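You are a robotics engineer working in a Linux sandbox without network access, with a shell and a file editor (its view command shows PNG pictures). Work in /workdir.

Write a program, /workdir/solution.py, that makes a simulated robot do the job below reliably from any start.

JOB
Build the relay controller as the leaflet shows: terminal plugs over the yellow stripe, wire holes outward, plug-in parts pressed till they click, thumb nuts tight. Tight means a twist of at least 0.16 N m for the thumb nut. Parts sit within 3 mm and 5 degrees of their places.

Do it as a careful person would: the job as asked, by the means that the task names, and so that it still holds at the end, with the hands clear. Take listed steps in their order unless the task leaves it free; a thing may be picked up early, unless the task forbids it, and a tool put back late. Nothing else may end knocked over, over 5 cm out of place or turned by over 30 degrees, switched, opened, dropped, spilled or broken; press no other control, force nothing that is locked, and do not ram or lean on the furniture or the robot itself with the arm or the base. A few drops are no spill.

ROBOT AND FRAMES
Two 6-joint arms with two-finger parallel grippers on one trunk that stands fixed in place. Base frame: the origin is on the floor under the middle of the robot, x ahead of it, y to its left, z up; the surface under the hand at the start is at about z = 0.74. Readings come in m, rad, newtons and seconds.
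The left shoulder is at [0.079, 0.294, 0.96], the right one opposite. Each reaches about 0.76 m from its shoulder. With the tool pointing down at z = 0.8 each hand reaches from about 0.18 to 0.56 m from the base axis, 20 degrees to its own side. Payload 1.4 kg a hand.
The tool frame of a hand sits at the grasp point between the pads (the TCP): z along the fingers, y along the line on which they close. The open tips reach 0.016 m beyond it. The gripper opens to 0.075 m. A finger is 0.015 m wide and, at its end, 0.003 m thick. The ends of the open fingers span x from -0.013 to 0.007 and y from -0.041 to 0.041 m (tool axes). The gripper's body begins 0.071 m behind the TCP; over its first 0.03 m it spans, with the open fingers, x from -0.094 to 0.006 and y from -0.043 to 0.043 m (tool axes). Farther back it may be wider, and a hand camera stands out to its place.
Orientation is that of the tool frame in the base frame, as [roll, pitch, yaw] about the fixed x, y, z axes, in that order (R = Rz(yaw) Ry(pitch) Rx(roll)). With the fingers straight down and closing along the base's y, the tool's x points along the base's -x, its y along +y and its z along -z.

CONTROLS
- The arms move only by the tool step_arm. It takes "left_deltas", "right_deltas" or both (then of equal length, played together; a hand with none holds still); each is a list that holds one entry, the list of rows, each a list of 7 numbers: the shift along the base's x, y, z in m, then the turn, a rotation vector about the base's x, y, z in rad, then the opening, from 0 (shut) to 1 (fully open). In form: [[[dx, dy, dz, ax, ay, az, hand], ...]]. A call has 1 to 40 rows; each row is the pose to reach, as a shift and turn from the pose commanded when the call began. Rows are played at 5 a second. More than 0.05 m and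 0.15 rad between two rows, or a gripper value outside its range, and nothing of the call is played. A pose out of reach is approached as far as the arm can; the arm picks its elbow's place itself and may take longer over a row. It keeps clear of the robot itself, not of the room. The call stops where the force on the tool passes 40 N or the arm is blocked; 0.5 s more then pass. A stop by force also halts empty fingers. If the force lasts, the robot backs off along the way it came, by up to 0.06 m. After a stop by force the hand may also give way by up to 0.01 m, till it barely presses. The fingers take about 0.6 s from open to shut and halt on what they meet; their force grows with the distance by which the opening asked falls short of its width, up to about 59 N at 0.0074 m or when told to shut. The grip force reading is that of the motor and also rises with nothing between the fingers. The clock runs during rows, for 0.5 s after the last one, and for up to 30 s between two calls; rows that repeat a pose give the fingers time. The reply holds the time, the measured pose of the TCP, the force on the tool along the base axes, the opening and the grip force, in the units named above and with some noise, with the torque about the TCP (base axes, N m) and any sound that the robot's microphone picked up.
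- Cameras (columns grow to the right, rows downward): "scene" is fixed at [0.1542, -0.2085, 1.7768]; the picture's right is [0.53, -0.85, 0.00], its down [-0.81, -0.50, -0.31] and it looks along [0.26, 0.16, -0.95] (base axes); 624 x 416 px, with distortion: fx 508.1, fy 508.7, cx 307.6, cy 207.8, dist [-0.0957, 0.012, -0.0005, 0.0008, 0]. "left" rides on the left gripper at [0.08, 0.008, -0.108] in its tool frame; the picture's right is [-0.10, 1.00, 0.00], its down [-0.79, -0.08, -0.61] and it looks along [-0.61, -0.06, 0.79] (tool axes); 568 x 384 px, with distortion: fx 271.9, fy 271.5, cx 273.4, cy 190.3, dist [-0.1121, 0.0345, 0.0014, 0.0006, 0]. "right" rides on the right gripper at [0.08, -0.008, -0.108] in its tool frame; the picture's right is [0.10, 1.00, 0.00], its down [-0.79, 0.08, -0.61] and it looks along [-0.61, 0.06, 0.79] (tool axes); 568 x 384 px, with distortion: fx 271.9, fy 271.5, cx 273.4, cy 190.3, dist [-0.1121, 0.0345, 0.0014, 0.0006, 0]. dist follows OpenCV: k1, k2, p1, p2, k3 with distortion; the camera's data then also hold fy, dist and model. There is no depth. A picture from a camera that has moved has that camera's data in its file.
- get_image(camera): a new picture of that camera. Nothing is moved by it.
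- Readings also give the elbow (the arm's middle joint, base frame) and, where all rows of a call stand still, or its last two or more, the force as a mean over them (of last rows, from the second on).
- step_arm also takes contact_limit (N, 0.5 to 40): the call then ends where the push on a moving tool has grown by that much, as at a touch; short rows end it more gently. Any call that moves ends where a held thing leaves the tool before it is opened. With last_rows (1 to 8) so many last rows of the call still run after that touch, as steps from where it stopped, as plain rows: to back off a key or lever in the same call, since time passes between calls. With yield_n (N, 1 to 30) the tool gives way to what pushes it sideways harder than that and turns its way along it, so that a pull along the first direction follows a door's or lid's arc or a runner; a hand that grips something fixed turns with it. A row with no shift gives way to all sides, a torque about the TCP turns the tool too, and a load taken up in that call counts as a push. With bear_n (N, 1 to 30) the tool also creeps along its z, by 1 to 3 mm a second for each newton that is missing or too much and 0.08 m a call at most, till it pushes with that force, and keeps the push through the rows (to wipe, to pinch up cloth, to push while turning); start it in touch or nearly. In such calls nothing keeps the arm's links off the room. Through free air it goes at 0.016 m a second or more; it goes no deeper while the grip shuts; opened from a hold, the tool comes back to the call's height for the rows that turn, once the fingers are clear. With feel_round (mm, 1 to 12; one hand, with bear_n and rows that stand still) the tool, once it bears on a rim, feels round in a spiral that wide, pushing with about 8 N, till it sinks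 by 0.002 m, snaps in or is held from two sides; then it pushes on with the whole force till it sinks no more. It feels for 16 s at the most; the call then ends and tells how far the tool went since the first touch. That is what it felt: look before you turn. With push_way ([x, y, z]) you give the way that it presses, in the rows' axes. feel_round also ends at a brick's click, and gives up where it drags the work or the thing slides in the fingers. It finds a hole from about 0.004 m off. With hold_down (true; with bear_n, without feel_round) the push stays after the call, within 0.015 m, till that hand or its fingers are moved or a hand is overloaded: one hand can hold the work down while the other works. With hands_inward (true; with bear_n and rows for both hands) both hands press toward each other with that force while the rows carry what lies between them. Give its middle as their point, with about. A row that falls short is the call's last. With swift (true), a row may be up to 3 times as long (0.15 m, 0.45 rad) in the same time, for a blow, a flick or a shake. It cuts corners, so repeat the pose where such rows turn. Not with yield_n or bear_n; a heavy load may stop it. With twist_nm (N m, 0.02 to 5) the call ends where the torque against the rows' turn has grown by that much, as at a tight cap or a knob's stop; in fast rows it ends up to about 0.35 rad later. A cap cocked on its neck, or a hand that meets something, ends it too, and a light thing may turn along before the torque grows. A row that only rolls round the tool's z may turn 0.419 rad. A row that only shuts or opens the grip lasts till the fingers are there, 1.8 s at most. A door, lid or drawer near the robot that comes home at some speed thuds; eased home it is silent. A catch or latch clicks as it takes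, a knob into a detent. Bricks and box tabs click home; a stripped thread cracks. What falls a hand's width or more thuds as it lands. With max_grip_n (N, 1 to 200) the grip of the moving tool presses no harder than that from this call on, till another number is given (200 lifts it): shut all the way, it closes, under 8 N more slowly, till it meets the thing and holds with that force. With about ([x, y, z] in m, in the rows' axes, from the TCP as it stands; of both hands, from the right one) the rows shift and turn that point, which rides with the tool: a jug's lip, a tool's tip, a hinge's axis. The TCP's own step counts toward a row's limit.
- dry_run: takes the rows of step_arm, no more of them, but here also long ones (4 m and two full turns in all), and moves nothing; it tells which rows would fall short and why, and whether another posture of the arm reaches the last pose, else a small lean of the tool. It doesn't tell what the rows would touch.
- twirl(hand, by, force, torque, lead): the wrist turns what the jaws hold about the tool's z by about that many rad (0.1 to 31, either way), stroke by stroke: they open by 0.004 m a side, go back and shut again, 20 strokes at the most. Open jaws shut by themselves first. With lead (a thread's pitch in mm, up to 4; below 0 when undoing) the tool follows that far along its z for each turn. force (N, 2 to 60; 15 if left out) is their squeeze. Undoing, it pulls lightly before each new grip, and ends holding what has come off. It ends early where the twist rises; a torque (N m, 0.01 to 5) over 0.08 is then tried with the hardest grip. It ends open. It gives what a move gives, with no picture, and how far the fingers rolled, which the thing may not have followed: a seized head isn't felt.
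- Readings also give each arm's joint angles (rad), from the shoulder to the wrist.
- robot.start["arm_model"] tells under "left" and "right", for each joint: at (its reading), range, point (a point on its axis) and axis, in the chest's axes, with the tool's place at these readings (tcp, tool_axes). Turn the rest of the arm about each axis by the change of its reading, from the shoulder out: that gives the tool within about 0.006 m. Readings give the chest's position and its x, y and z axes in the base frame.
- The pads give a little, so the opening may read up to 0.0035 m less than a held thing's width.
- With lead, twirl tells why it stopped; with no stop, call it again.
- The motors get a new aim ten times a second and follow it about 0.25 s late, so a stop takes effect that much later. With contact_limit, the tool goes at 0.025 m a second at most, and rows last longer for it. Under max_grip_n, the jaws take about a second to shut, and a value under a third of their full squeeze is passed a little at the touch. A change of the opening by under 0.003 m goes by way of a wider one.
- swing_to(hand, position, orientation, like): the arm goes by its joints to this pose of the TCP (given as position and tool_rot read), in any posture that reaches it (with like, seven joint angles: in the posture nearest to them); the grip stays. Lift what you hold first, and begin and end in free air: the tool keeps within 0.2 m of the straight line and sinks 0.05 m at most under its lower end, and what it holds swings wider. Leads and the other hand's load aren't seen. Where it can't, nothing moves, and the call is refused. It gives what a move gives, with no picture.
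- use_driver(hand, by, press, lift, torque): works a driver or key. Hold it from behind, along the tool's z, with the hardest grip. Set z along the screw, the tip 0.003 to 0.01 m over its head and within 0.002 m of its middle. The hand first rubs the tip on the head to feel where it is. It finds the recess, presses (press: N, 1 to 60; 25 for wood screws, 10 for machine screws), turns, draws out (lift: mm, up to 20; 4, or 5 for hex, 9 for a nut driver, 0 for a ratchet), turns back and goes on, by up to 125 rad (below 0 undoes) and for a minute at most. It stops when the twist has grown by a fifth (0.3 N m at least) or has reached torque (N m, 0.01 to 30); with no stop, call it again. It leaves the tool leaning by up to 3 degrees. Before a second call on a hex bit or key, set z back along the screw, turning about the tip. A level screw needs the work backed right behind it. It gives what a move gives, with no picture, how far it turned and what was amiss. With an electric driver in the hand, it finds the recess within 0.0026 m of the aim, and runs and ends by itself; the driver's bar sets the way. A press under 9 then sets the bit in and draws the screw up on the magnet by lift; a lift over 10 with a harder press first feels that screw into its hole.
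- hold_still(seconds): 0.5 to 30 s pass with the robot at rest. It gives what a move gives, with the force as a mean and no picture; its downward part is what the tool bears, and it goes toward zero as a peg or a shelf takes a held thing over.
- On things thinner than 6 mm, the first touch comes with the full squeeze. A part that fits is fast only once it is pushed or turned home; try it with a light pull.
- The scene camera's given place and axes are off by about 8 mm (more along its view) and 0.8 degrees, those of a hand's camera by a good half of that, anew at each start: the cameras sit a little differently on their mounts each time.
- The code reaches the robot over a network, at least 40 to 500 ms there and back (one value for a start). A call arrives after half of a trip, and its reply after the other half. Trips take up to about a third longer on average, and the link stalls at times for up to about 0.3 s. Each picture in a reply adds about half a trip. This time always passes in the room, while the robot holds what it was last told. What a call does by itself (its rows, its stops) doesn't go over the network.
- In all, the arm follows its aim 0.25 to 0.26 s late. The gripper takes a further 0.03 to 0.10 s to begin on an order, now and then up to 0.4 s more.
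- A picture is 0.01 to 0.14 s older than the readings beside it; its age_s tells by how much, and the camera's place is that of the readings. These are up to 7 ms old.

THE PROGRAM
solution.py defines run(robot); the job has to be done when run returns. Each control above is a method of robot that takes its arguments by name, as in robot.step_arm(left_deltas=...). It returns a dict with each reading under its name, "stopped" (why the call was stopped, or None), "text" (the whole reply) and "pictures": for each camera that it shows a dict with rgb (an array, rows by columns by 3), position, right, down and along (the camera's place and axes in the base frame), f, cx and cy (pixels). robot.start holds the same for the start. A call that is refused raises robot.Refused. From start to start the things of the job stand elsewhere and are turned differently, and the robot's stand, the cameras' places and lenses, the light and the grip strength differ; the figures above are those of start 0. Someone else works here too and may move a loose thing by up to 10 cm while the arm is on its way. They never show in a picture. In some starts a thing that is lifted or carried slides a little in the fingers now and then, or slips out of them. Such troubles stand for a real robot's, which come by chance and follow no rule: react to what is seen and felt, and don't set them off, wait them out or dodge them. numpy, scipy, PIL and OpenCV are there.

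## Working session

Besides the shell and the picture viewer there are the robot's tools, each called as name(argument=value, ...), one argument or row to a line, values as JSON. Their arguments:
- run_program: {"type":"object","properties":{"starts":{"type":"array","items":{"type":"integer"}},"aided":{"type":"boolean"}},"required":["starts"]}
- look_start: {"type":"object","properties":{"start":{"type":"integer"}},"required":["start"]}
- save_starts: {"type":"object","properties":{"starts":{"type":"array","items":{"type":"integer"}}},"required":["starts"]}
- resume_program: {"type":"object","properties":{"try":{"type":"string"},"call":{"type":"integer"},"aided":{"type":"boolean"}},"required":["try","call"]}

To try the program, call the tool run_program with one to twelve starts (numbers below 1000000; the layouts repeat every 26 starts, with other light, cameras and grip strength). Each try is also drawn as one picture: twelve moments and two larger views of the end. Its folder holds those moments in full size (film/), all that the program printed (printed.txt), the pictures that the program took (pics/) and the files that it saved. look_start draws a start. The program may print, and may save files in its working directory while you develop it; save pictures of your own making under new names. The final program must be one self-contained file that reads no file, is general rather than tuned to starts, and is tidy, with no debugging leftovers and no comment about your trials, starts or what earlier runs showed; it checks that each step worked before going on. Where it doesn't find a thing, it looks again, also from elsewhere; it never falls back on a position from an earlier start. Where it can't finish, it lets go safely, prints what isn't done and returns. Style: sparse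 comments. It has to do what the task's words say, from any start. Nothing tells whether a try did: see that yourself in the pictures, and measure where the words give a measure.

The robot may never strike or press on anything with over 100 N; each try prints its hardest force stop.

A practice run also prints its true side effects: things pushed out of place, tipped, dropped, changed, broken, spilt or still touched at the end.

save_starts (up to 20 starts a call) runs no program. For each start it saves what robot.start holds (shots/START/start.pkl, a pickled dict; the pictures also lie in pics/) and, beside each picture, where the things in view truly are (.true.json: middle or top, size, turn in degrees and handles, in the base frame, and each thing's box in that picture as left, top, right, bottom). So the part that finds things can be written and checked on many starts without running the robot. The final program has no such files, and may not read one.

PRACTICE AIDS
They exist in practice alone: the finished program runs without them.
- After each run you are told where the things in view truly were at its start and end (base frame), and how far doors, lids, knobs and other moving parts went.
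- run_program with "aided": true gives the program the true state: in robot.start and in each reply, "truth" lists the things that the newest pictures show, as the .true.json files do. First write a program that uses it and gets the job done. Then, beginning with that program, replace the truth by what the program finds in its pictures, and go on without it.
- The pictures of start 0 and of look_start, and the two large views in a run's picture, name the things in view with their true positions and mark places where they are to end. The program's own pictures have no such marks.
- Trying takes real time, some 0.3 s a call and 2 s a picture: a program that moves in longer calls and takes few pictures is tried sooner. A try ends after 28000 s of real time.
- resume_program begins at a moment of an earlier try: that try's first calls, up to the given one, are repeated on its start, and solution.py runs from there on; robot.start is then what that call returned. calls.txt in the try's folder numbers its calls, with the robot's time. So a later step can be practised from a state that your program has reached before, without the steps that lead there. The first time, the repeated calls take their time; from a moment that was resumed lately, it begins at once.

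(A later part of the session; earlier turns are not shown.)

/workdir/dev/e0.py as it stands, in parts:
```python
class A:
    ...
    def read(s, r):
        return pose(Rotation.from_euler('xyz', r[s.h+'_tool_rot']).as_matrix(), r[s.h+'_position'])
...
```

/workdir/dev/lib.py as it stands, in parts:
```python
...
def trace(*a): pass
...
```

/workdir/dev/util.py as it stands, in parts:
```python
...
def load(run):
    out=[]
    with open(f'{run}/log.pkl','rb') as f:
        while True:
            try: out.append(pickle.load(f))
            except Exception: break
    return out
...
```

```bash
cd /workdir; sed -n '/^ 714 /,/^ 740 /p' runs/012_start11/trace.txt | cut -c1-200; grep -h CUT runs/012_start*/trace.txt | cut -c17-110 | sed 's/[0-9]\+/N/g' | sort | uniq -c
```

```text
 714 1401.7 772 stroke 240 22.700 [-1.1 1.1 -2.8 0.5 0.2 0.5] [6.4 -14.6 13.4 -8.0 0.4 16.5] [11.0 15.0 4.0] 
 717 1407.3 777 track 0.483 0.795 [-0.0 0.0 -0.0 -0.0 -0.0 -0.0]
 717 1407.3 777 back [-1.4 -0.8 -1.6 -0.0 0.1 0.1] 60.929
 719 1414.3 777 CUT stopped in row 20 (left hand): the held thing left the tool; the commanded pose is now the measured one  position: [0.0002, 0.0, 0.9599] chest axes: [[1.0, 0.0, 0.0], [0.0, 1.0, 0.
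 719 1414.3 777 stroke 240 0.000 [-17.5 -4.3 -3.4 -0.4 3.4 8.9] [-0.0 0.6 -0.6 0.3 0.1 0.2] [-6.0 -4.0 -6.0] 
 722 1420.2 782 track 0.515 0.836 [0.0 -0.0 0.3 0.0 0.0 0.0]
 722 1420.2 782 back [2.4 0.8 -2.6 -0.5 0.5 0.0] 61.246
 724 1427.1 782 CUT stopped in row 19 (left hand): the held thing left the tool; the commanded pose is now the measured one  position: [0.0002, 0.0, 0.9599] chest axes: [[1.0, 0.0, 0.0], [0.0, 1.0, 0.
 724 1427.1 782 stroke 240 10.000 [-13.3 -8.8 -3.4 -0.4 2.8 25.1] [-0.2 0.3 0.1 -0.7 0.0 -0.2] [8.0 0.0 -1.0] 
 727 1433.3 787 track 0.503 0.781 [0.0 -0.0 -0.3 0.0 0.0 0.0]
 727 1433.3 787 back [2.4 1.3 -1.9 -0.7 0.5 0.7] 60.983
 729 1438.9 787 CUT stopped in row 12 (left hand): the held thing left the tool; the commanded pose is now the measured one  position: [0.0002, 0.0, 0.9599] chest axes: [[1.0, 0.0, 0.0], [0.0, 1.0, 0.
 729 1438.9 787 stroke 240 15.900 [9.9 -11.9 -2.4 -2.8 0.7 119.4] [0.1 -0.5 0.9 -0.7 0.0 -0.2] [-3.0 5.0 -5.0] 
 732 1446.0 793 track 0.500 0.930 [0.0 0.0 -0.0 -0.0 0.0 -0.0]
 732 1446.0 793 back [-2.5 2.3 -0.7 -0.8 0.3 0.8] 60.980
 734 1451.1 793 CUT stopped in row 10 (left hand): the held thing left the tool; the commanded pose is now the measured one  position: [0.0002, 0.0, 0.9599] chest axes: [[1.0, 0.0, 0.0], [0.0, 1.0, 0.
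 734 1451.1 793 stroke 240 9.500 [16.4 -9.1 -5.8 -4.9 1.1 143.8] [0.1 -0.4 -0.1 -0.4 -0.5 -0.3] [-5.0 -8.0 -2.0] 
 737 1458.3 798 track 0.489 0.888 [-0.0 0.0 -0.0 -0.0 -0.0 -0.0]
 737 1458.3 798 back [-4.7 4.3 2.0 -0.9 0.6 0.4] 60.960
 739 1465.2 798 CUT stopped in row 19 (left hand): the held thing left the tool; the commanded pose is now the measured one  position: [0.0002, 0.0, 0.9599] chest axes: [[1.0, 0.0, 0.0], [0.0, 1.0, 0.
 739 1465.2 798 stroke 240 7.800 [10.6 9.4 6.8 0.1 -4.5 20.7] [0.3 0.0 -0.3 -0.7 0.5 -0.1] [0.0 2.0 -5.0] 
 742 1470.9 803 track 0.468 0.798 [-0.0 0.0 -0.1 -0.0 -0.0 -0.0]
 742 1470.9 803 back [-4.2 -1.2 -3.7 0.1 -0.6 0.3] 60.878
 744 1476.6 803 CUT stopped in row 13 (left hand): the held thing left the tool; the commanded pose is now the measured one ition: [0.0002, -0.0001, 0.9599] chest axes: [[1.0, 0.0, 0.0], [0.0, 1.0, 0.
 744 1476.6 803 stroke 240 12.200 [-13.6 21.8 -3.7 5.3 -2.1 104.8] [-0.1 -0.4 0.1 0.7 0.8 0.6] [12.0 2.0 -4.0] 
 747 1483.4 808 track 0.491 0.869 [-0.0 0.0 0.0 -0.0 -0.0 0.0]
 747 1483.4 808 back [1.4 -4.8 -2.1 0.5 -0.7 0.8] 60.891
 749 1488.6 808 CUT stopped in row 10 (left hand): the held thing left the tool; the commanded pose is now the measured one  position: [0.0002, 0.0, 0.9599] chest axes: [[1.0, 0.0, 0.0], [0.0, 1.0, 0.
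 749 1488.6 808 stroke 240 11.600 [-16.4 5.7 0.6 5.0 -1.2 148.0] [0.1 0.3 0.3 1.1 -0.1 0.0] [1.0 3.0 -6.0] 
 752 1495.8 813 track 0.512 0.832 [0.0 -0.0 0.1 0.0 0.0 -0.0]
 752 1495.8 813 back [1.4 -2.2 -0.8 0.7 -0.5 0.6] 61.016
 754 1502.4 813 CUT stopped in row 17 (left hand): the held thing left the tool; the commanded pose is now the measured one  position: [0.0002, 0.0, 0.9599] chest axes: [[1.0, 0.0, 0.0], [0.0, 1.0, 0.
 754 1502.4 813 stroke 240 10.800 [-10.5 -13.8 1.4 -1.8 3.4 46.3] [0.5 0.5 -0.4 0.8 0.1 0.1] [-6.0 6.0 -4.0] 
 757 1508.5 818 track 0.504 0.790 [0.0 -0.0 0.3 0.0 0.0 -0.0]
 757 1508.5 818 back [3.4 1.9 -4.4 -0.2 0.7 0.7] 61.291
 759 1514.4 818 CUT stopped in row 14 (left hand): the held thing left the tool; the commanded pose is now the measured one  position: [0.0002, 0.0, 0.9599] chest axes: [[1.0, 0.0, 0.0], [0.0, 1.0, 0.
 759 1514.4 818 stroke 240 9.700 [6.2 -15.5 -3.4 -3.5 2.1 97.8] [0.7 -0.6 1.2 -1.1 0.2 0.4] [-8.0 2.0 -4.0] 
 762 1521.4 824 track 0.508 0.807 [0.0 -0.0 -0.0 0.0 0.0 -0.0]
 762 1521.4 824 back [-0.2 3.4 -3.8 -0.7 0.7 0.7] 61.289
 764 1526.6 824 CUT stopped in row 11 (left hand): the held thing left the tool; the commanded pose is now the measured one  position: [0.0002, 0.0, 0.9599] chest axes: [[1.0, 0.0, 0.0], [0.0, 1.0, 0.
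 764 1526.6 824 stroke 240 12.400 [13.4 -12.0 -5.2 -4.1 0.6 134.0] [0.2 -0.4 0.2 0.3 -0.4 -0.1] [-7.0 2.0 -6.0] 
 767 1534.0 829 track 0.496 0.822 [-0.0 0.0 -0.2 -0.0 -0.0 -0.0]
 767 1534.0 829 back [-2.4 4.4 -0.7 -0.8 0.5 0.7] 61.052
 769 1539.3 829 CUT stopped in row 11 (left hand): the held thing left the tool; the commanded pose is now the measured one  position: [0.0002, 0.0, 0.9599] chest axes: [[1.0, 0.0, 0.0], [0.0, 1.0, 0.
 769 1539.3 829 stroke 240 10.800 [13.1 -12.3 -3.9 -4.9 1.9 138.0] [0.3 -0.9 0.2 -0.2 -0.4 -0.1] [-5.0 -1.0 -5.0] 
 772 1546.4 834 track 0.494 0.783 [-0.0 0.0 -0.0 -0.0 -0.0 -0.0]
 772 1546.4 834 back [-4.2 7.0 0.0 -0.6 1.0 0.5] 61.017
 774 1550.9 834 CUT stopped in row 8 (left hand): the held thing left the tool; the commanded pose is now the measured one ion: [0.0002, 0.0, 0.9599] chest axes: [[1.0, -0.0001, 0.0], [0.0001, 1.0, 0.
 774 1550.9 834 stroke 240 13.500 [16.8 2.2 -3.1 4.5 -0.2 -178.2] [-0.7 -0.3 0.4 -0.2 0.7 0.0] [2.0 7.0 -5.0] 
 777 1558.5 839 track 0.490 0.819 [-0.0 0.0 0.0 -0.0 -0.0 -0.0]
 777 1558.5 839 back [-4.8 2.5 1.8 -0.9 0.7 0.7] 61.057
 779 1565.7 839 stroke 240 23.000 [4.9 3.3 0.8 0.1 -3.0 2.5] [10.6 6.2 -16.4 35.3 -49.1 56.2] [4.0 6.0 18.0] 
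 782 1571.3 844 track 0.503 0.863 [-0.0 0.0 0.1 -0.0 -0.0 -0.0]
 782 1571.3 844 back [-5.1 3.3 1.8 -0.9 1.0 1.0] 61.168
 784 1578.0 844 CUT stopped in row 17 (left hand): the held thing left the tool; the commanded pose is now the measured one  position: [0.0002, 0.0, 0.9599] chest axes: [[1.0, 0.0, 0.0], [0.0, 1.0, 0.
 784 1578.0 844 stroke 240 10.300 [4.7 14.1 6.1 1.7 -4.5 51.5] [-0.0 -0.4 0.3 0.2 -0.3 -0.2] [-6.0 -1.0 -3.0] 
 787 1584.5 849 track 0.466 0.854 [-0.0 0.0 -0.1 -0.0 -0.0 -0.0]
 787 1584.5 849 back [-2.0 -2.7 -3.3 0.4 -0.7 0.4] 61.070
 789 1592.1 849 stroke 240 23.000 [2.6 1.3 -5.3 1.0 0.7 2.3] [-2.4 -38.9 44.3 -27.2 4.6 38.6] [-10.0 -5.0 21.0] 
 792 1597.6 855 track 0.451 0.842 [-0.0 0.0 -0.1 -0.0 -0.0 -0.0]
 792 1597.6 855 back [-2.0 -3.5 -3.5 0.4 -0.9 0.8] 60.930
 794 1604.7 855 stroke 240 23.000 [-1.3 1.0 -5.1 0.8 1.2 2.3] [2.1 -32.8 36.6 -26.8 14.1 42.8] [-16.0 -2.0 20.0] 
 797 1610.2 860 track 0.472 0.877 [-0.0 0.0 0.1 -0.0 0.0 -0.0]
 797 1610.2 860 back [-2.8 -2.2 -3.2 0.5 -0.7 0.6] 61.075
 799 1617.8 860 stroke 240 22.700 [6.8 1.6 -4.2 1.2 -0.4 1.9] [-4.1 -37.7 43.3 -19.4 -15.1 31.4] [5.0 -8.0 19.0] 
 802 1623.4 865 track 0.466 0.907 [0.0 -0.0 -0.2 0.0 0.0 -0.0]
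 802 1623.4 865 back [-2.5 -2.3 -3.4 0.4 -0.7 0.6] 60.873
 804 1631.0 865 stroke 240 22.700 [1.0 0.2 -5.2 0.8 1.0 2.1] [-0.2 -37.5 43.7 -27.4 11.2 37.7] [0.0 -2.0 19.0] 
 807 1636.6 870 track 0.463 0.920 [0.0 -0.0 0.1 0.0 0.0 -0.0]
 807 1636.6 870 back [-1.6 -2.3 -4.0 0.4 -0.5 0.5] 61.017
 809 1643.7 870 stroke 240 19.200 [15.9 4.4 -4.8 1.3 -2.2 2.1] [-15.5 -38.6 35.6 3.1 -43.0 22.5] [-1.0 -2.0 6.0] 
 812 1649.2 875 track 0.445 0.911 [-0.0 0.0 -0.2 -0.0 -0.0 -0.0]
 812 1649.2 875 back [-2.0 -3.5 -3.4 0.4 -0.9 0.9] 60.794
 814 1657.0 875 stroke 240 22.400 [-1.4 0.3 -5.3 0.9 1.5 2.1] [1.5 -37.4 44.3 -34.1 19.0 38.7] [-4.0 -1.0 20.0] 
 818 1663.9 875 final 0.020 -0.001 [-1.8 -1.4 3.2 -1.0 0.9 17.2] [6.0 -21.0 4.0] 
 819 1665.2 875 final 0.040 -0.005 [-2.4 -0.8 2.6 -0.4 1.1 33.1] [13.0 -19.0 13.0] 
 820 1666.3 875 final 0.060 -0.011 [-1.4 -1.9 1.6 0.7 1.4 48.1] [9.0 -21.0 35.0] 
 821 1667.5 875 final 0.090 -0.019 [-5.9 -0.4 2.8 3.1 3.8 65.5] [8.0 -55.0 40.0] 
 822 1668.7 875 final 0.120 -0.039 [-5.5 -2.3 5.9 0.7 4.0 75.4] [21.0 -40.0 54.0] 
 823 1669.9 875 final 0.160 -0.078 [-6.7 -3.8 8.3 -1.6 6.5 75.6] [2.0 -45.0 48.0] 
 824 1671.1 875 final 0.200 -0.115 [-6.5 -5.3 10.4 -2.8 8.1 78.7] [3.0 -54.0 49.0] 
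 825 1672.2 875 final 0.300 -0.212 [-9.0 -1.6 5.3 3.4 13.8 79.4] [-4.0 -50.0 57.0] 
 826 1673.6 875 final 0.450 -0.351 [-9.5 -8.6 16.3 -6.4 13.9 89.6] [-11.0 -41.0 65.0] 
 827 1675.0 875 final 0.700 -0.583 [-9.2 -16.2 31.4 -17.1 15.6 107.5] [-25.0 -57.0 73.0] 
 835 1686.9 899 inspect thumb nut 2 1.054 0.612 <223.6 -37.6 -8.0 | 0.0 -0.0 154.0>
 835 1686.9 899 ==== thumb nut right 6.459 0.011 <223.6 -37.6 -8.0 | 0.0 -0.0 154.0> <219.8 -40.2 15.0 | 180.0 30.0 -146.0>
 840 1695.7 904 track 0.804 1.056 [-0.1 -0.8 -0.0 -0.0 0.0 0.0]
 841 1698.0 904 down [0.7 1.5 -1.5]
 842 1698.0 906 track 0.788 0.901 [-0.0 -0.1 -0.0 0.0 0.0 0.1]
 842 1698.0 906 miss [0.3 3.4 -1.6]
 843 1699.8 906 miss [-1.3 3.1 -1.1]
 844 1701.0 906 miss [-1.7 1.9 0.1]
 845 1702.8 906 gripped 22.400 23.600
 846 1702.8 910 sense 0.758 0.570 1.068 [-2.2 -0.1 1.2 -0.0 -0.2 0.0] <224.2 -36.1 -8.7 | -0.0 0.2 153.9>
 846 1702.8 910 goal None inf <114.0 0.0 0.0 | -0.0 -0.0 -135.0> 4.995
 848 1706.4 912 sense 0.542 0.634 1.098 [0.0 0.0 0.1 0.0 -0.3 -0.0] <112.8 -0.6 18.2 | 0.0 -0.2 -135.1>
 849 1708.7 912 set [-1.0 -0.9 -1.3 -0.2 0.0 0.0]
 855 1718.2 919 inspect thumb nut 2 1.056 0.597 <113.1 -1.6 0.0 | 0.0 -0.0 -112.1>
 855 1718.2 919 ==== thumb nut left 0.246 0.011 <113.1 -1.6 0.0 | 0.0 -0.0 -112.1> <113.1 -1.6 18.5 | -180.0 -0.0 -127.1>
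 859 1726.9 923 track 0.567 1.013 [-0.1 -0.5 0.0 -0.0 0.0 0.0]
 860 1729.2 923 down [-0.6 0.3 -1.3]
 861 1729.2 925 track 0.553 1.056 [0.0 0.0 -0.0 0.0 -0.0 -0.0]
 861 1729.2 925 miss [0.2 -0.5 -2.5]
 862 1730.8 925 miss [-0.4 0.9 -1.1]
 863 1732.6 925 gripped 21.600 23.600
 864 1732.6 928 sense 0.564 0.717 1.271 [-0.4 0.1 -0.0 -0.0 0.0 -0.0] <113.2 -1.4 -0.5 | 0.0 -0.0 -112.0>
 864 1732.6 928 goal <-52.5 80.0 59.6 | 0.0 0.0 -105.0> 0.169 <114.0 120.0 0.0 | 0.0 0.0 -120.0> 4.278
 866 1735.7 930 sense 0.562 0.643 1.107 [-0.0 0.0 -0.0 0.0 -0.3 0.0] <-53.4 79.9 84.0 | 0.1 0.3 -79.9>
 868 1738.7 932 sense 0.563 0.689 1.125 [0.0 -0.1 -0.1 -0.0 0.0 0.0] <-53.3 79.3 73.8 | 0.0 -0.1 -80.2>
 868 1738.7 932 over [-0.8 -0.7 6.8 -0.1 -0.0 -0.2]
 869 1741.2 932 dive 0 [0.0 0.0] [0.0 0.0] [0.7 1.1 -1.8]
 871 1749.8 932 started <-52.0 81.4 64.7 | -0.0 -0.2 40.3> <-52.9 81.9 66.5 | 0.3 -0.1 40.2> 
 874 1755.4 938 track 0.603 0.966 [-0.0 0.0 0.4 -0.0 -0.0 -0.0]
 874 1755.4 938 back [0.7 0.6 -0.7 0.0 0.2 0.3] 65.441
 876 1762.5 938 stroke 245 23.000 [-0.8 1.8 -1.0 0.4 0.2 0.4] [3.3 -10.6 10.4 -8.2 -3.0 12.2] [-11.0 2.0 12.0] 
 879 1768.1 943 track 0.612 0.934 [-0.0 0.0 -0.5 -0.0 -0.0 -0.0]
 879 1768.1 943 back [-0.7 -0.6 -0.7 -0.2 0.0 -0.0] 64.978
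 881 1775.2 943 stroke 245 23.200 [0.1 2.0 -0.9 0.4 -0.3 0.6] [4.0 -8.5 6.5 -0.4 -6.2 16.1] [-10.0 -1.0 7.0] 
 884 1780.7 949 track 0.606 0.992 [0.0 0.0 -0.5 -0.0 -0.0 -0.0]
 884 1780.7 949 back [-0.1 -0.8 -0.3 -0.2 0.1 -0.0] 64.446
 886 1787.8 949 stroke 245 21.900 [0.9 2.8 -0.6 0.4 -0.2 0.4] [-0.0 -8.6 8.1 -2.9 -7.0 9.2] [-7.0 0.0 7.0] 
 889 1793.4 954 track 0.608 0.964 [-0.0 0.0 -0.6 -0.0 -0.0 -0.0]
 889 1793.4 954 back [-0.1 0.2 -0.4 -0.0 0.1 -0.1] 63.890
 891 1800.5 954 stroke 245 22.700 [-0.5 2.1 -0.7 0.4 0.2 0.5] [2.0 -10.0 10.7 -8.8 -2.9 12.6] [-7.0 7.0 8.0] 
 894 1806.1 959 track 0.605 0.943 [-0.0 0.0 -0.4 -0.0 -0.0 -0.0]
 894 1806.1 959 back [-1.2 0.8 -0.9 -0.0 0.2 -0.1] 63.531
 896 1813.1 959 stroke 245 23.500 [-0.6 1.7 -1.7 0.2 0.1 0.5] [2.9 -10.4 6.5 -0.9 1.2 13.9] [-11.0 -3.0 6.0] 
 899 1818.8 964 track 0.612 0.974 [0.0 0.0 -0.6 -0.0 0.0 0.0]
 899 1818.8 964 back [-0.3 -0.6 0.2 -0.2 -0.0 -0.1] 62.953
 901 1825.8 964 stroke 245 21.900 [0.5 2.5 -0.4 0.3 -0.1 0.4] [0.2 -7.5 7.8 -3.8 -5.0 8.5] [-4.0 7.0 10.0] 
 904 1831.4 969 track 0.607 0.938 [0.0 0.0 -0.5 -0.0 0.0 -0.0]
 904 1831.4 969 back [0.4 0.3 -0.6 -0.0 0.1 -0.1] 62.461
 906 1838.4 969 stroke 245 22.700 [-0.9 2.2 -1.4 0.3 0.3 0.5] [1.7 -11.1 8.9 -7.2 -0.6 11.2] [-13.0 -10.0 4.0] 
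 909 1844.0 974 track 0.617 0.936 [0.0 0.0 -0.5 -0.0 0.0 -0.0]
 909 1844.0 974 back [0.0 0.2 -0.2 -0.0 0.1 -0.1] 61.977
 911 1851.0 974 stroke 245 23.200 [-0.3 2.1 -0.6 0.2 -0.1 0.6] [2.2 -6.7 6.3 -2.5 -3.0 15.2] [-11.0 -12.0 2.0] 
 914 1856.6 979 track 0.601 0.965 [-0.0 0.0 -0.7 0.0 -0.0 0.0]
 914 1856.6 979 back [-1.4 0.1 -0.3 -0.1 0.1 -0.0] 61.314
 916 1864.3 979 stroke 245 23.200 [-1.4 2.0 -1.5 -0.0 0.2 1.0] [1.6 -7.2 4.1 -0.5 5.3 21.3] [-11.0 -2.0 15.0] 
 919 1870.2 985 track 0.614 0.945 [0.0 0.0 0.1 -0.0 0.0 -0.0]
 919 1870.2 985 back [1.1 0.4 0.1 0.1 -0.1 0.2] 61.384
 921 1877.8 985 stroke 245 23.200 [-0.9 2.2 -1.8 -0.1 0.2 1.0] [-0.8 -7.8 3.6 1.4 7.0 17.9] [-9.0 -4.0 15.0] 
 924 1883.6 990 track 0.619 0.945 [-0.0 0.0 0.0 -0.0 -0.0 -0.0]
 924 1883.6 990 back [-0.4 0.3 -0.8 -0.0 -0.0 -0.3] 61.402
 926 1891.1 990 stroke 245 23.200 [-0.6 2.6 -2.0 0.3 0.1 1.2] [1.3 -11.3 6.1 -0.3 -2.7 23.2] [-12.0 -4.0 17.0] 
 929 1896.9 995 track 0.609 0.932 [-0.0 0.0 0.1 -0.0 -0.0 0.0]
 929 1896.9 995 back [-0.6 -0.1 -0.8 -0.1 0.2 -0.3] 61.525
 931 1904.0 995 stroke 245 23.000 [-1.0 2.0 -1.9 -0.0 0.2 1.6] [1.3 -10.2 6.0 0.8 3.8 31.7] [-5.0 -2.0 18.0] 
 934 1909.8 1000 track 0.600 0.918 [-0.0 0.0 -0.1 -0.0 -0.0 0.0]
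 934 1909.8 1000 back [1.0 -0.9 -0.1 -0.2 -0.2 0.2] 61.410
 936 1915.7 1000 CUT stopped in row 15 (left hand): the held thing left the tool; the commanded pose is now the measured one  position: [0.0002, 0.0, 0.9599] chest axes: [[1.0, 0.0, 0.0], [0.0, 1.0, 0
 936 1915.7 1000 stroke 245 10.800 [-9.8 18.3 2.0 3.9 -1.8 83.2] [0.3 0.3 -0.1 -0.5 -0.4 0.1] [5.0 -1.0 -7.0] 
 939 1922.5 1005 track 0.593 0.974 [0.0 0.0 0.1 -0.0 0.0 -0.0]
 939 1922.5 1005 back [0.6 -5.9 -1.0 0.1 -0.4 0.3] 61.525
 941 1927.3 1005 CUT stopped in row 9 (left hand): the held thing left the tool; the commanded pose is now the measured one t position: [0.0002, 0.0, 0.9599] chest axes: [[1.0, 0.0, 0.0], [0.0, 1.0, 0
 941 1927.3 1005 stroke 245 8.400 [-18.5 -6.9 -0.2 6.0 1.1 176.0] [-0.2 0.8 -0.3 -0.2 -0.6 0.3] [8.0 0.0 -5.0] 
 944 1935.2 1010 track 0.609 0.866 [-0.0 0.0 -0.2 -0.0 -0.0 -0.0]
 944 1935.2 1010 back [4.4 -0.9 0.4 0.7 -1.0 0.5] 61.283
 946 1941.3 1010 CUT stopped in row 16 (left hand): the held thing left the tool; the commanded pose is now the measured one  position: [0.0002, 0.0, 0.9599] chest axes: [[1.0, 0.0, 0.0], [0.0, 1.0, 0
 946 1941.3 1010 stroke 245 10.800 [3.9 -14.8 -0.4 -4.3 3.6 80.0] [-0.6 -0.5 -0.0 -0.1 -0.2 0.4] [-5.0 8.0 -2.0] 
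 949 1947.9 1015 track 0.640 0.968 [0.0 0.0 0.6 -0.0 0.0 -0.0]
 949 1947.9 1015 back [2.3 4.2 -0.4 -1.2 0.6 0.9] 61.877
 951 1955.2 1015 stroke 245 0.000 [4.8 -11.0 -0.9 -3.2 -1.9 0.1] [10.1 1.4 -8.2 68.7 20.8 14.1] [-11.0 3.0 8.0] 
 954 1961.0 1020 track 0.627 0.951 [-0.0 0.0 -0.4 -0.0 -0.0 0.0]
 954 1961.0 1020 back [1.3 3.8 -1.7 -1.1 0.6 0.9] 61.500
 956 1966.2 1020 CUT stopped in row 11 (left hand): the held thing left the tool; the commanded pose is now the measured one ition: [0.0002, -0.0001, 0.9599] chest axes: [[1.0, 0.0, 0.0], [0.0, 1.0, 0
 956 1966.2 1020 stroke 245 0.000 [19.5 -1.7 -4.2 -3.2 -0.9 151.9] [-0.7 0.1 0.8 -0.2 -0.1 -0.4] [-1.0 -3.0 -4.0] 
 959 1974.0 1026 track 0.616 0.905 [0.0 0.0 0.2 -0.0 -0.0 0.0]
 959 1974.0 1026 back [-2.8 3.1 2.7 -0.5 0.3 1.0] 61.696
 961 1981.9 1026 stroke 245 22.100 [-0.0 2.8 1.2 -0.2 -1.2 1.7] [5.6 10.0 -9.0 15.5 -8.6 36.8] [4.0 -1.0 15.0] 
 964 1987.7 1031 track 0.608 0.959 [-0.0 0.0 -0.2 -0.0 -0.0 0.0]
 964 1987.7 1031 back [-2.3 3.9 1.8 -0.4 0.3 0.9] 61.493
 966 1995.6 1031 stroke 245 21.900 [-1.7 1.9 1.2 -0.6 -1.0 2.0] [7.8 13.9 -12.9 18.1 -2.2 44.5] [-4.0 4.0 14.0] 
 969 2001.4 1036 track 0.599 0.931 [-0.0 0.0 0.1 -0.0 -0.0 -0.0]
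 969 2001.4 1036 back [-3.8 3.3 2.2 -0.5 0.3 0.8] 61.618
 971 2009.1 1036 stroke 245 21.900 [-1.7 2.9 1.3 -0.6 -1.0 1.7] [4.9 17.5 -17.1 19.1 -1.6 36.7] [-3.0 -6.0 17.0] 
 974 2014.9 1041 track 0.617 0.975 [-0.0 0.0 -0.0 -0.0 -0.0 0.0]
 974 2014.9 1041 back [-2.6 3.0 2.4 -0.5 0.3 0.7] 61.615
 976 2022.9 1041 stroke 245 21.900 [-1.8 2.8 1.4 -0.6 -1.0 1.9] [6.0 16.5 -15.1 17.2 -4.0 41.6] [3.0 -3.0 20.0] 
 979 2028.6 1046 track 0.608 0.947 [-0.0 0.0 -0.1 -0.0 -0.0 -0.0]
 979 2028.6 1046 back [-3.2 2.9 1.8 -0.5 0.3 1.0] 61.471
 981 2036.4 1046 stroke 245 21.900 [-1.6 3.0 1.1 -0.4 -0.8 1.7] [4.8 12.6 -11.3 12.4 -3.9 36.9] [4.0 -2.0 17.0] 
 984 2042.3 1051 track 0.592 0.967 [-0.0 0.0 0.1 -0.0 -0.0 0.0]
 984 2042.3 1051 back [-3.9 4.2 2.2 -0.6 0.2 0.9] 61.575
 986 2050.2 1051 stroke 245 21.900 [2.1 4.4 2.0 0.1 -2.3 1.6] [6.0 16.0 -17.3 27.5 -29.3 35.7] [-1.0 -2.0 8.0] 
 989 2056.3 1056 track 0.607 0.974 [-0.0 0.0 0.1 -0.0 -0.0 -0.0]
 989 2056.3 1056 back [-4.0 3.7 1.9 -0.6 0.2 0.9] 61.702
 991 2064.1 1056 stroke 245 21.900 [3.5 4.6 1.9 0.3 -2.3 1.6] [4.1 10.7 -11.7 25.0 -29.4 34.1] [-2.0 -9.0 10.0] 
 994 2069.8 1062 track 0.602 0.920 [0.0 0.0 -0.3 0.0 0.0 -0.0]
 994 2069.8 1062 back [-3.2 2.9 2.0 -0.5 0.2 0.5] 61.442
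 996 2077.6 1062 stroke 245 21.900 [4.0 5.3 1.4 0.4 -2.3 1.8] [1.8 8.1 -10.8 25.1 -33.9 34.1] [11.0 -1.0 6.0] 
 999 2083.4 1067 track 0.615 0.949 [0.0 0.0 0.1 0.0 0.0 0.0]
 999 2083.4 1067 back [-3.5 3.2 2.5 -0.5 0.3 0.8] 61.578
1001 2091.3 1067 stroke 245 21.900 [-1.4 2.7 1.6 -0.4 -0.9 1.7] [5.8 13.2 -9.9 11.2 -7.4 37.0] [-2.0 -6.0 12.0] 
1004 2097.1 1072 track 0.613 0.913 [0.0 0.0 0.1 0.0 -0.0 0.0]
1004 2097.1 1072 back [-2.7 2.9 3.0 -0.5 0.3 0.9] 61.637
1006 2105.2 1072 stroke 245 21.900 [-1.5 3.1 1.8 -0.4 -1.2 1.3] [6.1 18.4 -16.6 16.9 -6.7 31.3] [8.0 3.0 8.0] 
1009 2110.9 1077 track 0.606 0.931 [-0.0 0.0 -0.1 -0.0 -0.0 0.0]
1009 2110.9 1077 back [-3.5 3.5 2.5 -0.5 0.1 0.6] 61.498
1011 2118.6 1077 stroke 245 21.900 [-1.6 3.1 1.5 -0.2 -1.0 1.6] [6.8 14.1 -12.2 12.7 -9.4 36.7] [-5.0 -4.0 10.0] 
1014 2124.4 1082 track 0.617 0.948 [-0.0 0.0 0.1 0.0 -0.0 0.0]
1014 2124.4 1082 back [-3.1 3.5 2.9 -0.5 0.3 0.9] 61.641
1016 2132.3 1082 stroke 245 21.900 [-1.5 2.6 1.6 -0.3 -1.1 1.4] [8.0 14.8 -12.7 14.1 -7.7 34.0] [13.0 5.0 7.0] 
1019 2138.1 1087 track 0.607 0.930 [-0.0 0.0 -0.0 0.0 -0.0 0.0]
1019 2138.1 1087 back [-3.2 2.9 2.8 -0.5 0.2 0.9] 61.613
1021 2145.8 1087 stroke 245 21.900 [-1.7 3.4 1.6 -0.2 -1.1 1.2] [6.6 16.7 -15.2 13.6 -9.3 28.7] [-4.0 4.0 8.0] 
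1025 2152.7 1087 final 0.020 -0.002 [-0.2 0.0 -0.8 1.0 -0.1 17.8] [2.0 21.0 2.0] 
1026 2153.9 1087 final 0.040 -0.006 [-0.4 1.8 -2.4 3.8 -0.5 33.6] [-1.0 27.0 12.0] 
1027 2155.1 1087 final 0.060 -0.012 [-1.3 2.4 -2.1 6.1 0.9 46.6] [8.0 7.0 23.0] 
1028 2156.2 1087 final 0.090 -0.023 [-3.9 3.2 -3.7 8.1 2.6 63.5] [6.0 -1.0 31.0] 
      4  CUT stopped in row N (left hand): the held thing left the tool; the commanded pose is now th
      1  CUT stopped in row N (left hand): the held thing left the tool; the commanded pose is now the
     11  CUT stopped in row N (right hand): the held thing left the tool; the commanded pose is now t
      1  CUT stopped in row N (right hand): the held thing left the tool; the commanded pose is now th
      4 CUT None  short by N.N m and N.N rad) right joints allow a turn about the tool's z of: [N.N
      4 CUT None ; short by N.N m and N.N rad) right joints allow a turn about the tool's z of: [N.N
      1 CUT None ody; short by N.N m and N.N rad) right joints allow a turn about the tool's z of:
     16 CUT stopped in row N (left hand): the held thing left the tool; the commanded pose is now the
      4 CUT stopped in row N (left hand): the held thing left the tool; the commanded pose is now the 
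     11 CUT stopped in row N (right hand): the held thing left the tool; the commanded pose is now th
      2 CUT stopped in row N (right hand): the held thing left the tool; the commanded pose is now the
```

```bash
cd /workdir; for s in 19 21 2; do echo == $s; grep -E 'started|stroke|final|CUT' runs/012_start$s/trace.txt | awk '{ if ($4=="stroke") printf "%s:w%s,l%s ", $5, $6, $18; else if ($4=="final") printf "F%s>%s,l%s ", $5,$6,$12; else if ($4=="CUT") printf "CUT "; else print "\n" $0}' | sed 's/00\b//g' ; done
```

```text
== 19
CUT CUT CUT CUT 
 499  897.0 549 started <-51.6 80.8 64.5 | -0.0 0.1 -39.0> <-52.3 82.4 66.5 | 0.0 0.5 -39.3> 
240:w22.6,l10.6] 240:w23.0,l12.0] 240:w23.3,l10.1] 240:w22.8,l12.3] 240:w21.8,l12.8] 240:w22.3,l16.1] 240:w23.0,l14.8] 240:w23.3,l13.6] 240:w23.3,l20.9] 240:w23.5,l20.1] 240:w23.0,l30.4] 240:w23.3,l26.8] 240:w23.0,l29.8] 240:w22.8,l27.1] 240:w22.8,l27.3] 240:w22.8,l27.9] 240:w22.8,l26.9] 240:w22.6,l27.2] 240:w22.6,l24.9] 240:w22.6,l28.2] 240:w22.6,l26.5] 240:w22.3,l23.0] 240:w22.3,l25.1] 240:w22.1,l23.7] 240:w22.1,l27.0] 240:w22.1,l27.2] 240:w22.1,l27.2] 240:w22.1,l22.4] 240:w21.8,l23.9] 240:w21.8,l22.4] F0.020>-0.003,l16.8] F0.040>-0.007,l31.4] F0.060>-0.014,l42.8] F0.090>-0.028,l57.1] F0.120>-0.059,l57.5] F0.160>-0.097,l59.3] F0.2>-0.134,l62.5] F0.3>-0.230,l65.5] F0.450>-0.377,l67.7] F0.7>-0.615,l79.3] 
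 683 1349.3 741 started <-53.5 -79.3 63.9 | 0.2 0.2 -14.8> <-53.7 -80.2 66.0 | 0.0 0.5 -15.1> 
245:w23.0,l14.8] 245:w23.0,l15.7] 245:w22.1,l17.8] 245:w22.8,l15.3] 245:w23.0,l19.1] 245:w22.1,l16.4] 245:w22.8,l14.4] 245:w23.3,l19.7] 245:w23.3,l29.6] 245:w23.3,l23.0] 245:w23.0,l25.2] CUT 245:w0.0,l0.1] CUT 245:w13.9,l0.3] CUT 245:w13.0,l-0.3] CUT 245:w10.1,l0.7] 245:w22.1,l34.0] CUT 245:w14.2,l-0.5] 245:w22.1,l26.1] CUT 245:w13.2,l0.0] CUT 245:w13.0,l0.4] CUT 245:w3.6,l-0.1] 245:w22.6,l40.3] 245:w22.6,l40.8] 245:w22.8,l46.5] 245:w22.6,l42.8] 245:w22.8,l40.3] 245:w22.6,l36.9] 245:w22.3,l45.7] 245:w22.8,l40.6] 245:w22.8,l44.2] F0.020>-0.002,l18.6] F0.040>-0.005,l34.0] F0.060>-0.015,l44.4] F0.090>-0.036,l53.5] 
 862 1799.2 925 started <51.1 79.8 61.9 | 0.0 -0.1 -149.5> <50.1 80.2 63.4 | -0.3 -0.2 -149.6> 
240:w23.3,l22.1] 240:w22.8,l16.9] 240:w21.8,l18.3] 240:w22.3,l19.0] 240:w23.3,l17.1] 240:w23.3,l16.9] 240:w22.6,l18.3] 240:w22.1,l19.3] CUT 240:w11.5,l0.1] CUT 240:w10.3,l-0.3] 240:w22.1,l32.4] CUT 240:w13.2,l0.1] CUT 240:w9.1,l-0.4] CUT 240:w14.2,l-0.1] 240:w22.1,l29.5] 240:w22.1,l26.5] 240:w18.5,l36.2] 240:w22.3,l28.6] 240:w18.5,l26.4] CUT 240:w12.5,l0.1] 240:w22.3,l40.2] F0.020>-0.0,l18.0] F0.040>-0.002,l34.5] F0.060>-0.010,l48.9] F0.090>-0.017,l68.4] F0.120>-0.032,l83.0] F0.160>-0.065,l88.4] F0.2>-0.1,l92.1] F0.3>-0.198,l94.2] F0.450>-0.340,l101.9] F0.7>-0.582,l109.7] 
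1067 2237.3 1134 started <52.6 -79.1 63.9 | -0.6 -0.2 145.1> <52.1 -80.1 64.9 | -0.5 -0.5 145.0> 
240:w21.8,l8.4] 240:w22.6,l7.1] 240:w23.0,l10.0] 240:w23.3,l7.2] 240:w22.3,l8.6] 240:w22.1,l9.2] 240:w21.8,l12.3] 240:w22.8,l13.0] 240:w23.0,l17.5] 240:w23.3,l17.2] CUT 240:w0.0,l0.1] CUT 240:w10.1,l-0.2] CUT 240:w12.0,l0.7] CUT 240:w11.5,l-0.2] 240:w23.5,l44.1] 240:w23.3,l53.1] CUT 240:w14.6,l0.5] CUT 240:w4.8,l-1.0] CUT 240:w11.5,l0.9] CUT 240:w9.6,l-0.3] CUT 240:w0.0,l0.4] 240:w11.8,l6.3] CUT 240:w11.8,l0.1] 240:w16.1,l24.6] F0.020>-0.003,l17.1] F0.040>-0.006,l33.8] F0.060>-0.008,l49.8] F0.090>-0.017,l69.6] == 21

 453  723.0 5 started <-52.6 81.3 65.0 | 0.3 0.3 15.8> <-53.0 82.2 66.7 | 0.4 0.3 15.8> 
240:w22.7,l15.3] 240:w23.2,l14.2] 240:w23.2,l6.9] 240:w22.4,l14.5] 240:w21.9,l13.5] 240:w22.4,l16.0] 240:w23.2,l13.1] 240:w23.2,l15.0] 240:w23.5,l18.7] 240:w23.2,l24.2] 240:w23.0,l36.2] 240:w23.0,l35.9] 240:w22.7,l30.4] 240:w22.7,l27.7] 240:w22.7,l33.7] 240:w22.7,l28.1] 240:w22.4,l30.7] 240:w22.4,l32.8] 240:w22.4,l30.1] 240:w22.4,l26.9] 240:w22.1,l28.8] 240:w21.9,l31.7] 240:w21.9,l25.3] 240:w21.9,l24.5] 240:w21.9,l17.0] 240:w21.9,l21.6] 240:w21.9,l22.1] 240:w21.9,l20.0] 240:w21.9,l13.1] CUT 240:w11.6,l-0.1] F0.020>-0.002,l15.9] F0.040>-0.006,l31.7] F0.060>-0.011,l45.3] F0.090>-0.029,l57.4] F0.120>-0.050,l64.2] F0.160>-0.085,l69.6] F0.2>-0.123,l71.2] F0.3>-0.218,l76.5] F0.450>-0.362,l81.8] F0.7>-0.6,l96.1] 
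 639 1149.8 695 started <51.1 -80.6 61.2 | -0.2 0.2 -44.7> <51.0 -80.6 64.0 | -0.3 0.1 -44.8> 
240:w22.7,l15.2] 240:w21.9,l12.0] 240:w22.7,l9.7] 240:w23.2,l11.0] 240:w23.2,l5.6] 240:w22.4,l9.6] 240:w21.9,l9.6] 240:w22.7,l17.8] 240:w22.7,l22.8] 240:w21.9,l15.3] CUT 240:w10.8,l0.1] CUT 240:w13.5,l-0.1] CUT 240:w10.3,l0.2] CUT 240:w10.8,l-0.6] CUT 240:w14.3,l-0.1] 240:w23.0,l45.3] F0.020>-0.004,l17.3] F0.040>-0.006,l31.6] F0.060>-0.013,l44.8] F0.090>-0.029,l58.2] 
 750 1394.5 810 started <55.4 82.6 65.5 | -1.1 0.5 90.4> <53.7 85.8 66.3 | -0.7 0.3 90.5> 

 792 1469.7 850 started <55.0 83.5 68.2 | -0.5 0.4 110.2> <52.3 85.7 69.5 | 0.3 0.1 110.2> 

 852 1578.0 914 started <-52.8 -80.3 63.8 | 0.1 -0.4 -99.9> <-54.0 -80.5 66.8 | -0.4 -0.7 -99.9> 
240:w21.9,l17.3] 240:w22.1,l15.9] 240:w22.7,l13.5] 240:w23.2,l13.8] 240:w23.2,l10.6] 240:w22.1,l18.7] 240:w21.9,l7.9] 240:w22.4,l10.5] 240:w23.2,l18.8] 240:w23.2,l26.0] F0.020>-0.004,l15.8] F0.040>-0.009,l29.0] F0.060>-0.020,l37.0] F0.090>-0.042,l43.6] F0.120>-0.066,l49.5] F0.160>-0.104,l52.0] F0.2>-0.144,l51.4] F0.3>-0.264,l34.0] F0.450>-0.397,l46.6] F0.7>-0.633,l59.4] 
 975 1822.0 1040 started <51.4 81.3 63.8 | 0.1 -0.0 -19.7> <50.9 80.4 65.9 | -0.0 0.1 -19.9> 
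235:w23.0,l12.2] 235:w23.2,l11.5] 235:w23.2,l15.9] 235:w23.2,l12.6] 235:w23.2,l11.7] 235:w22.7,l9.7] 235:w22.1,l18.3] 235:w21.9,l10.2] 235:w21.9,l14.1] 235:w21.9,l13.1] 235:w22.1,l13.0] 235:w22.4,l14.9] 235:w22.4,l16.2] 235:w22.4,l11.8] 235:w23.0,l16.7] 235:w23.0,l17.0] CUT 235:w15.4,l-0.6] CUT 235:w12.4,l0.2] 235:w23.2,l44.4] F0.020>-0.002,l17.7] F0.040>-0.007,l32.8] F0.060>-0.011,l47.4] F0.090>-0.021,l66.5] == 2

 444  633.5 486 started <51.1 80.7 62.7 | -0.0 -0.4 155.4> <50.2 80.4 65.4 | 0.1 -0.8 155.3> 
240:w23.2,l13.4] 240:w22.0,l10.7] 240:w22.0,l17.3] 240:w22.0,l13.4] 240:w22.6,l18.4] 240:w23.2,l12.5] 240:w23.2,l15.6] 240:w22.3,l11.2] 240:w22.9,l29.3] 240:w22.6,l23.8] 240:w22.0,l23.8] 240:w22.0,l19.6] CUT 240:w10.9,l0.2] 240:w22.3,l24.6] F0.020>-0.002,l17.2] F0.040>-0.006,l32.0] F0.060>-0.017,l39.3] F0.090>-0.044,l42.5] F0.120>-0.058,l56.8] F0.160>-0.093,l60.5] F0.2>-0.129,l64.5] F0.3>-0.224,l69.8] F0.450>-0.372,l70.4] F0.7>-0.607,l84.8] 
 570  887.3 618 started <-51.8 80.7 65.5 | 0.0 0.1 -159.6> <-52.1 81.6 68.1 | -0.3 -0.3 -160.0> 
245:w22.0,l14.8] 245:w23.2,l18.3] 245:w22.9,l18.3] 245:w22.0,l7.2] 245:w22.9,l16.4] 245:w23.2,l4.7] 245:w22.0,l14.1] 245:w22.0,l17.4] 245:w22.0,l20.3] 245:w22.0,l19.8] 245:w22.0,l11.2] 245:w22.0,l11.9] 245:w22.0,l10.6] 245:w22.3,l8.6] 245:w22.3,l9.4] 245:w22.3,l11.3] 245:w22.6,l14.6] 245:w16.1,l12.0] 245:w22.6,l9.5] 245:w22.9,l12.9] 245:w22.6,l12.2] 245:w19.2,l22.7] 245:w18.3,l14.4] 245:w23.2,l18.3] 245:w23.2,l19.7] 245:w23.2,l17.1] 245:w23.2,l22.3] 245:w23.2,l16.2] 245:w23.2,l18.3] 245:w23.2,l21.8] F0.020>-0.004,l15.6] F0.040>-0.008,l30.4] F0.060>-0.015,l42.7] F0.090>-0.030,l56.3] CUT CUT CUT CUT CUT 
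```

```bash
cd /workdir; cat > t20.py <<'E'
exec(open('dev/lib.py').read())
import sys
for d in ['012_start11','012_start19','012_start21']:
    L=[x for x in load('runs/'+d) if x[0]!='note']
    row=[]
    for line in open(f'runs/{d}/trace.txt'):
        w=line.split()
        if len(w)>3 and w[3]=='final':
            n,kw,r=L[int(w[0])]; h=[k for k in kw if 'deltas' in k][0][:-7]
            if w[4]=='0.020':
                print(' '.join(row)); row=['w0 %.1f F%.0f'%(L[int(w[0])-1][2][h+'_grip_width']*1e3,r[h+'_finger_force'])]
            row.append('%.0f:%.1f/%s'%(-float(w[5])*1e3,r[h+'_grip_width']*1e3,w[11][:-3]))
    print(' '.join(row))
E
python t20.py
```

```text
w0 22.7 F57 4:22.7/16 9:22.7/30 17:22.7/40 44:22.7/43 71:22.7/46 106:22.7/50 151:22.7/45 246:22.7/50 384:22.7/60 625:22.7/69
w0 22.7 F58 3:22.7/16 9:22.7/30 19:22.7/40 50:22.7/39
w0 21.9 F58 1:21.9/17 5:21.9/33 11:21.9/48 19:21.9/65 39:21.9/75 78:21.9/75 115:21.9/78 212:21.9/79 351:22.1/89 583:22.1/107
w0 21.3 F58 2:21.3/17 6:21.3/33 12:21.3/46 23:21.3/63

w0 21.4 F53 3:21.4/16 7:21.4/31 14:21.4/42 28:21.4/57 59:21.4/57 97:21.4/59 134:21.4/62 230:21.4/65 377:21.4/67 615:21.6/79
w0 21.8 F53 2:21.8/18 5:21.8/34 15:21.8/44 36:21.6/53
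w0 21.8 F53 0:21.8/18 2:21.8/34 10:21.8/48 17:21.8/68 32:21.8/83 65:21.8/88 100:21.8/92 198:21.8/94 340:21.8/101 582:22.1/109
w0 22.8 F53 3:22.8/17 6:22.8/33 8:22.8/49 17:22.8/69

w0 21.3 F52 2:21.3/15 6:21.3/31 11:21.3/45 29:21.3/57 50:21.3/64 85:21.3/69 123:21.3/71 218:21.3/76 362:21.3/81 600:21.3/96
w0 22.4 F52 4:22.4/17 6:22.1/31 13:22.1/44 29:22.1/58
w0 22.4 F52 4:22.4/15 9:22.4/29 20:22.4/37 42:22.4/43 66:22.4/49 104:22.4/52 144:22.4/51 264:21.9/34 397:21.3/46 633:21.3/59
w0 22.7 F52 2:22.7/17 7:22.7/32 11:22.7/47 21:22.7/66
```

```bash
cd /workdir; for s in 21 2; do echo == $s; grep -E 'started|back|dive' runs/012_start$s/trace.txt | awk '$1>430 { if ($4=="back") printf "%.1f ", $NF; else print "\n" $0}' | grep -v '^$' | cut -c1-200; done
```

```text
== 21
 451  714.8 500 dive 0 [0.0 0.0] [0.0 0.0] [0.8 0.9 -1.6]
 453  723.0 500 started <-52.6 81.3 65.0 | 0.3 0.3 15.8> <-53.0 82.2 66.7 | 0.4 0.3 15.8> 
65.2 65.1 64.4 64.0 63.4 62.8 62.3 62.0 61.3 61.6 61.5 61.3 61.5 61.5 61.4 61.5 61.4 61.6 61.5 61.2 61.5 61.5 61.6 61.6 61.2 61.5 61.7 61.3 61.1 61.5 
 637 1142.0 695 dive 0 [0.0 0.0] [0.0 0.0] [0.7 0.6 -2.7]
 639 1149.8 695 started <51.1 -80.6 61.2 | -0.2 0.2 -44.7> <51.0 -80.6 64.0 | -0.3 0.1 -44.8> 
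64.7 64.3 63.8 63.3 62.7 62.3 61.7 61.3 60.8 60.5 60.5 60.3 60.2 60.2 60.3 60.3 
 748 1387.4 810 dive 0 [0.0 0.0] [0.0 0.0] [0.9 3.1 -1.3]
 750 1394.5 810 started <55.4 82.6 65.5 | -1.1 0.5 90.4> <53.7 85.8 66.3 | -0.7 0.3 90.5> 
 787 1457.6 850 dive 0 [0.0 0.0] [0.0 0.0] [0.4 2.9 1.7]
 790 1463.0 850 dive 1 [0.0 0.0] [0.2 1.9] [1.0 0.5 1.6]
 792 1469.7 850 started <55.0 83.5 68.2 | -0.5 0.4 110.2> <52.3 85.7 69.5 | 0.3 0.1 110.2> 
 850 1569.7 914 dive 0 [0.0 0.0] [0.0 0.0] [-0.6 0.4 -3.3]
 852 1578.0 914 started <-52.8 -80.3 63.8 | 0.1 -0.4 -99.9> <-54.0 -80.5 66.8 | -0.4 -0.7 -99.9> 
64.6 64.1 63.6 63.1 62.6 62.1 61.6 61.2 60.5 60.5 
 973 1814.0 1040 dive 0 [0.0 0.0] [0.0 0.0] [0.6 -0.3 -2.6]
 975 1822.0 1040 started <51.4 81.3 63.8 | 0.1 -0.0 -19.7> <50.9 80.4 65.9 | -0.0 0.1 -19.9> 
63.9 63.4 62.9 62.4 61.8 61.3 60.8 60.3 59.8 59.6 59.5 59.7 59.7 59.8 59.6 59.4 59.3 59.5 60.2 
== 2
 442  625.4 486 dive 0 [0.0 0.0] [0.0 0.0] [0.1 -0.0 -1.3]
 444  633.5 486 started <51.1 80.7 62.7 | -0.0 -0.4 155.4> <50.2 80.4 65.4 | 0.1 -0.8 155.3> 
65.1 64.5 64.0 63.5 63.0 62.5 62.1 61.6 61.1 60.8 60.8 60.9 60.9 60.5 
 568  879.0 618 dive 0 [0.0 0.0] [0.0 0.0] [-0.2 -0.9 -0.8]
 570  887.3 618 started <-51.8 80.7 65.5 | 0.0 0.1 -159.6> <-52.1 81.6 68.1 | -0.3 -0.3 -160.0> 
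65.7 65.1 64.6 64.1 63.5 62.9 62.5 61.9 61.4 61.4 61.5 61.6 61.6 61.5 61.4 61.7 61.6 61.6 61.6 61.3 61.4 61.6 61.7 61.5 61.5 61.6 61.6 61.4 61.5 61.6 
```

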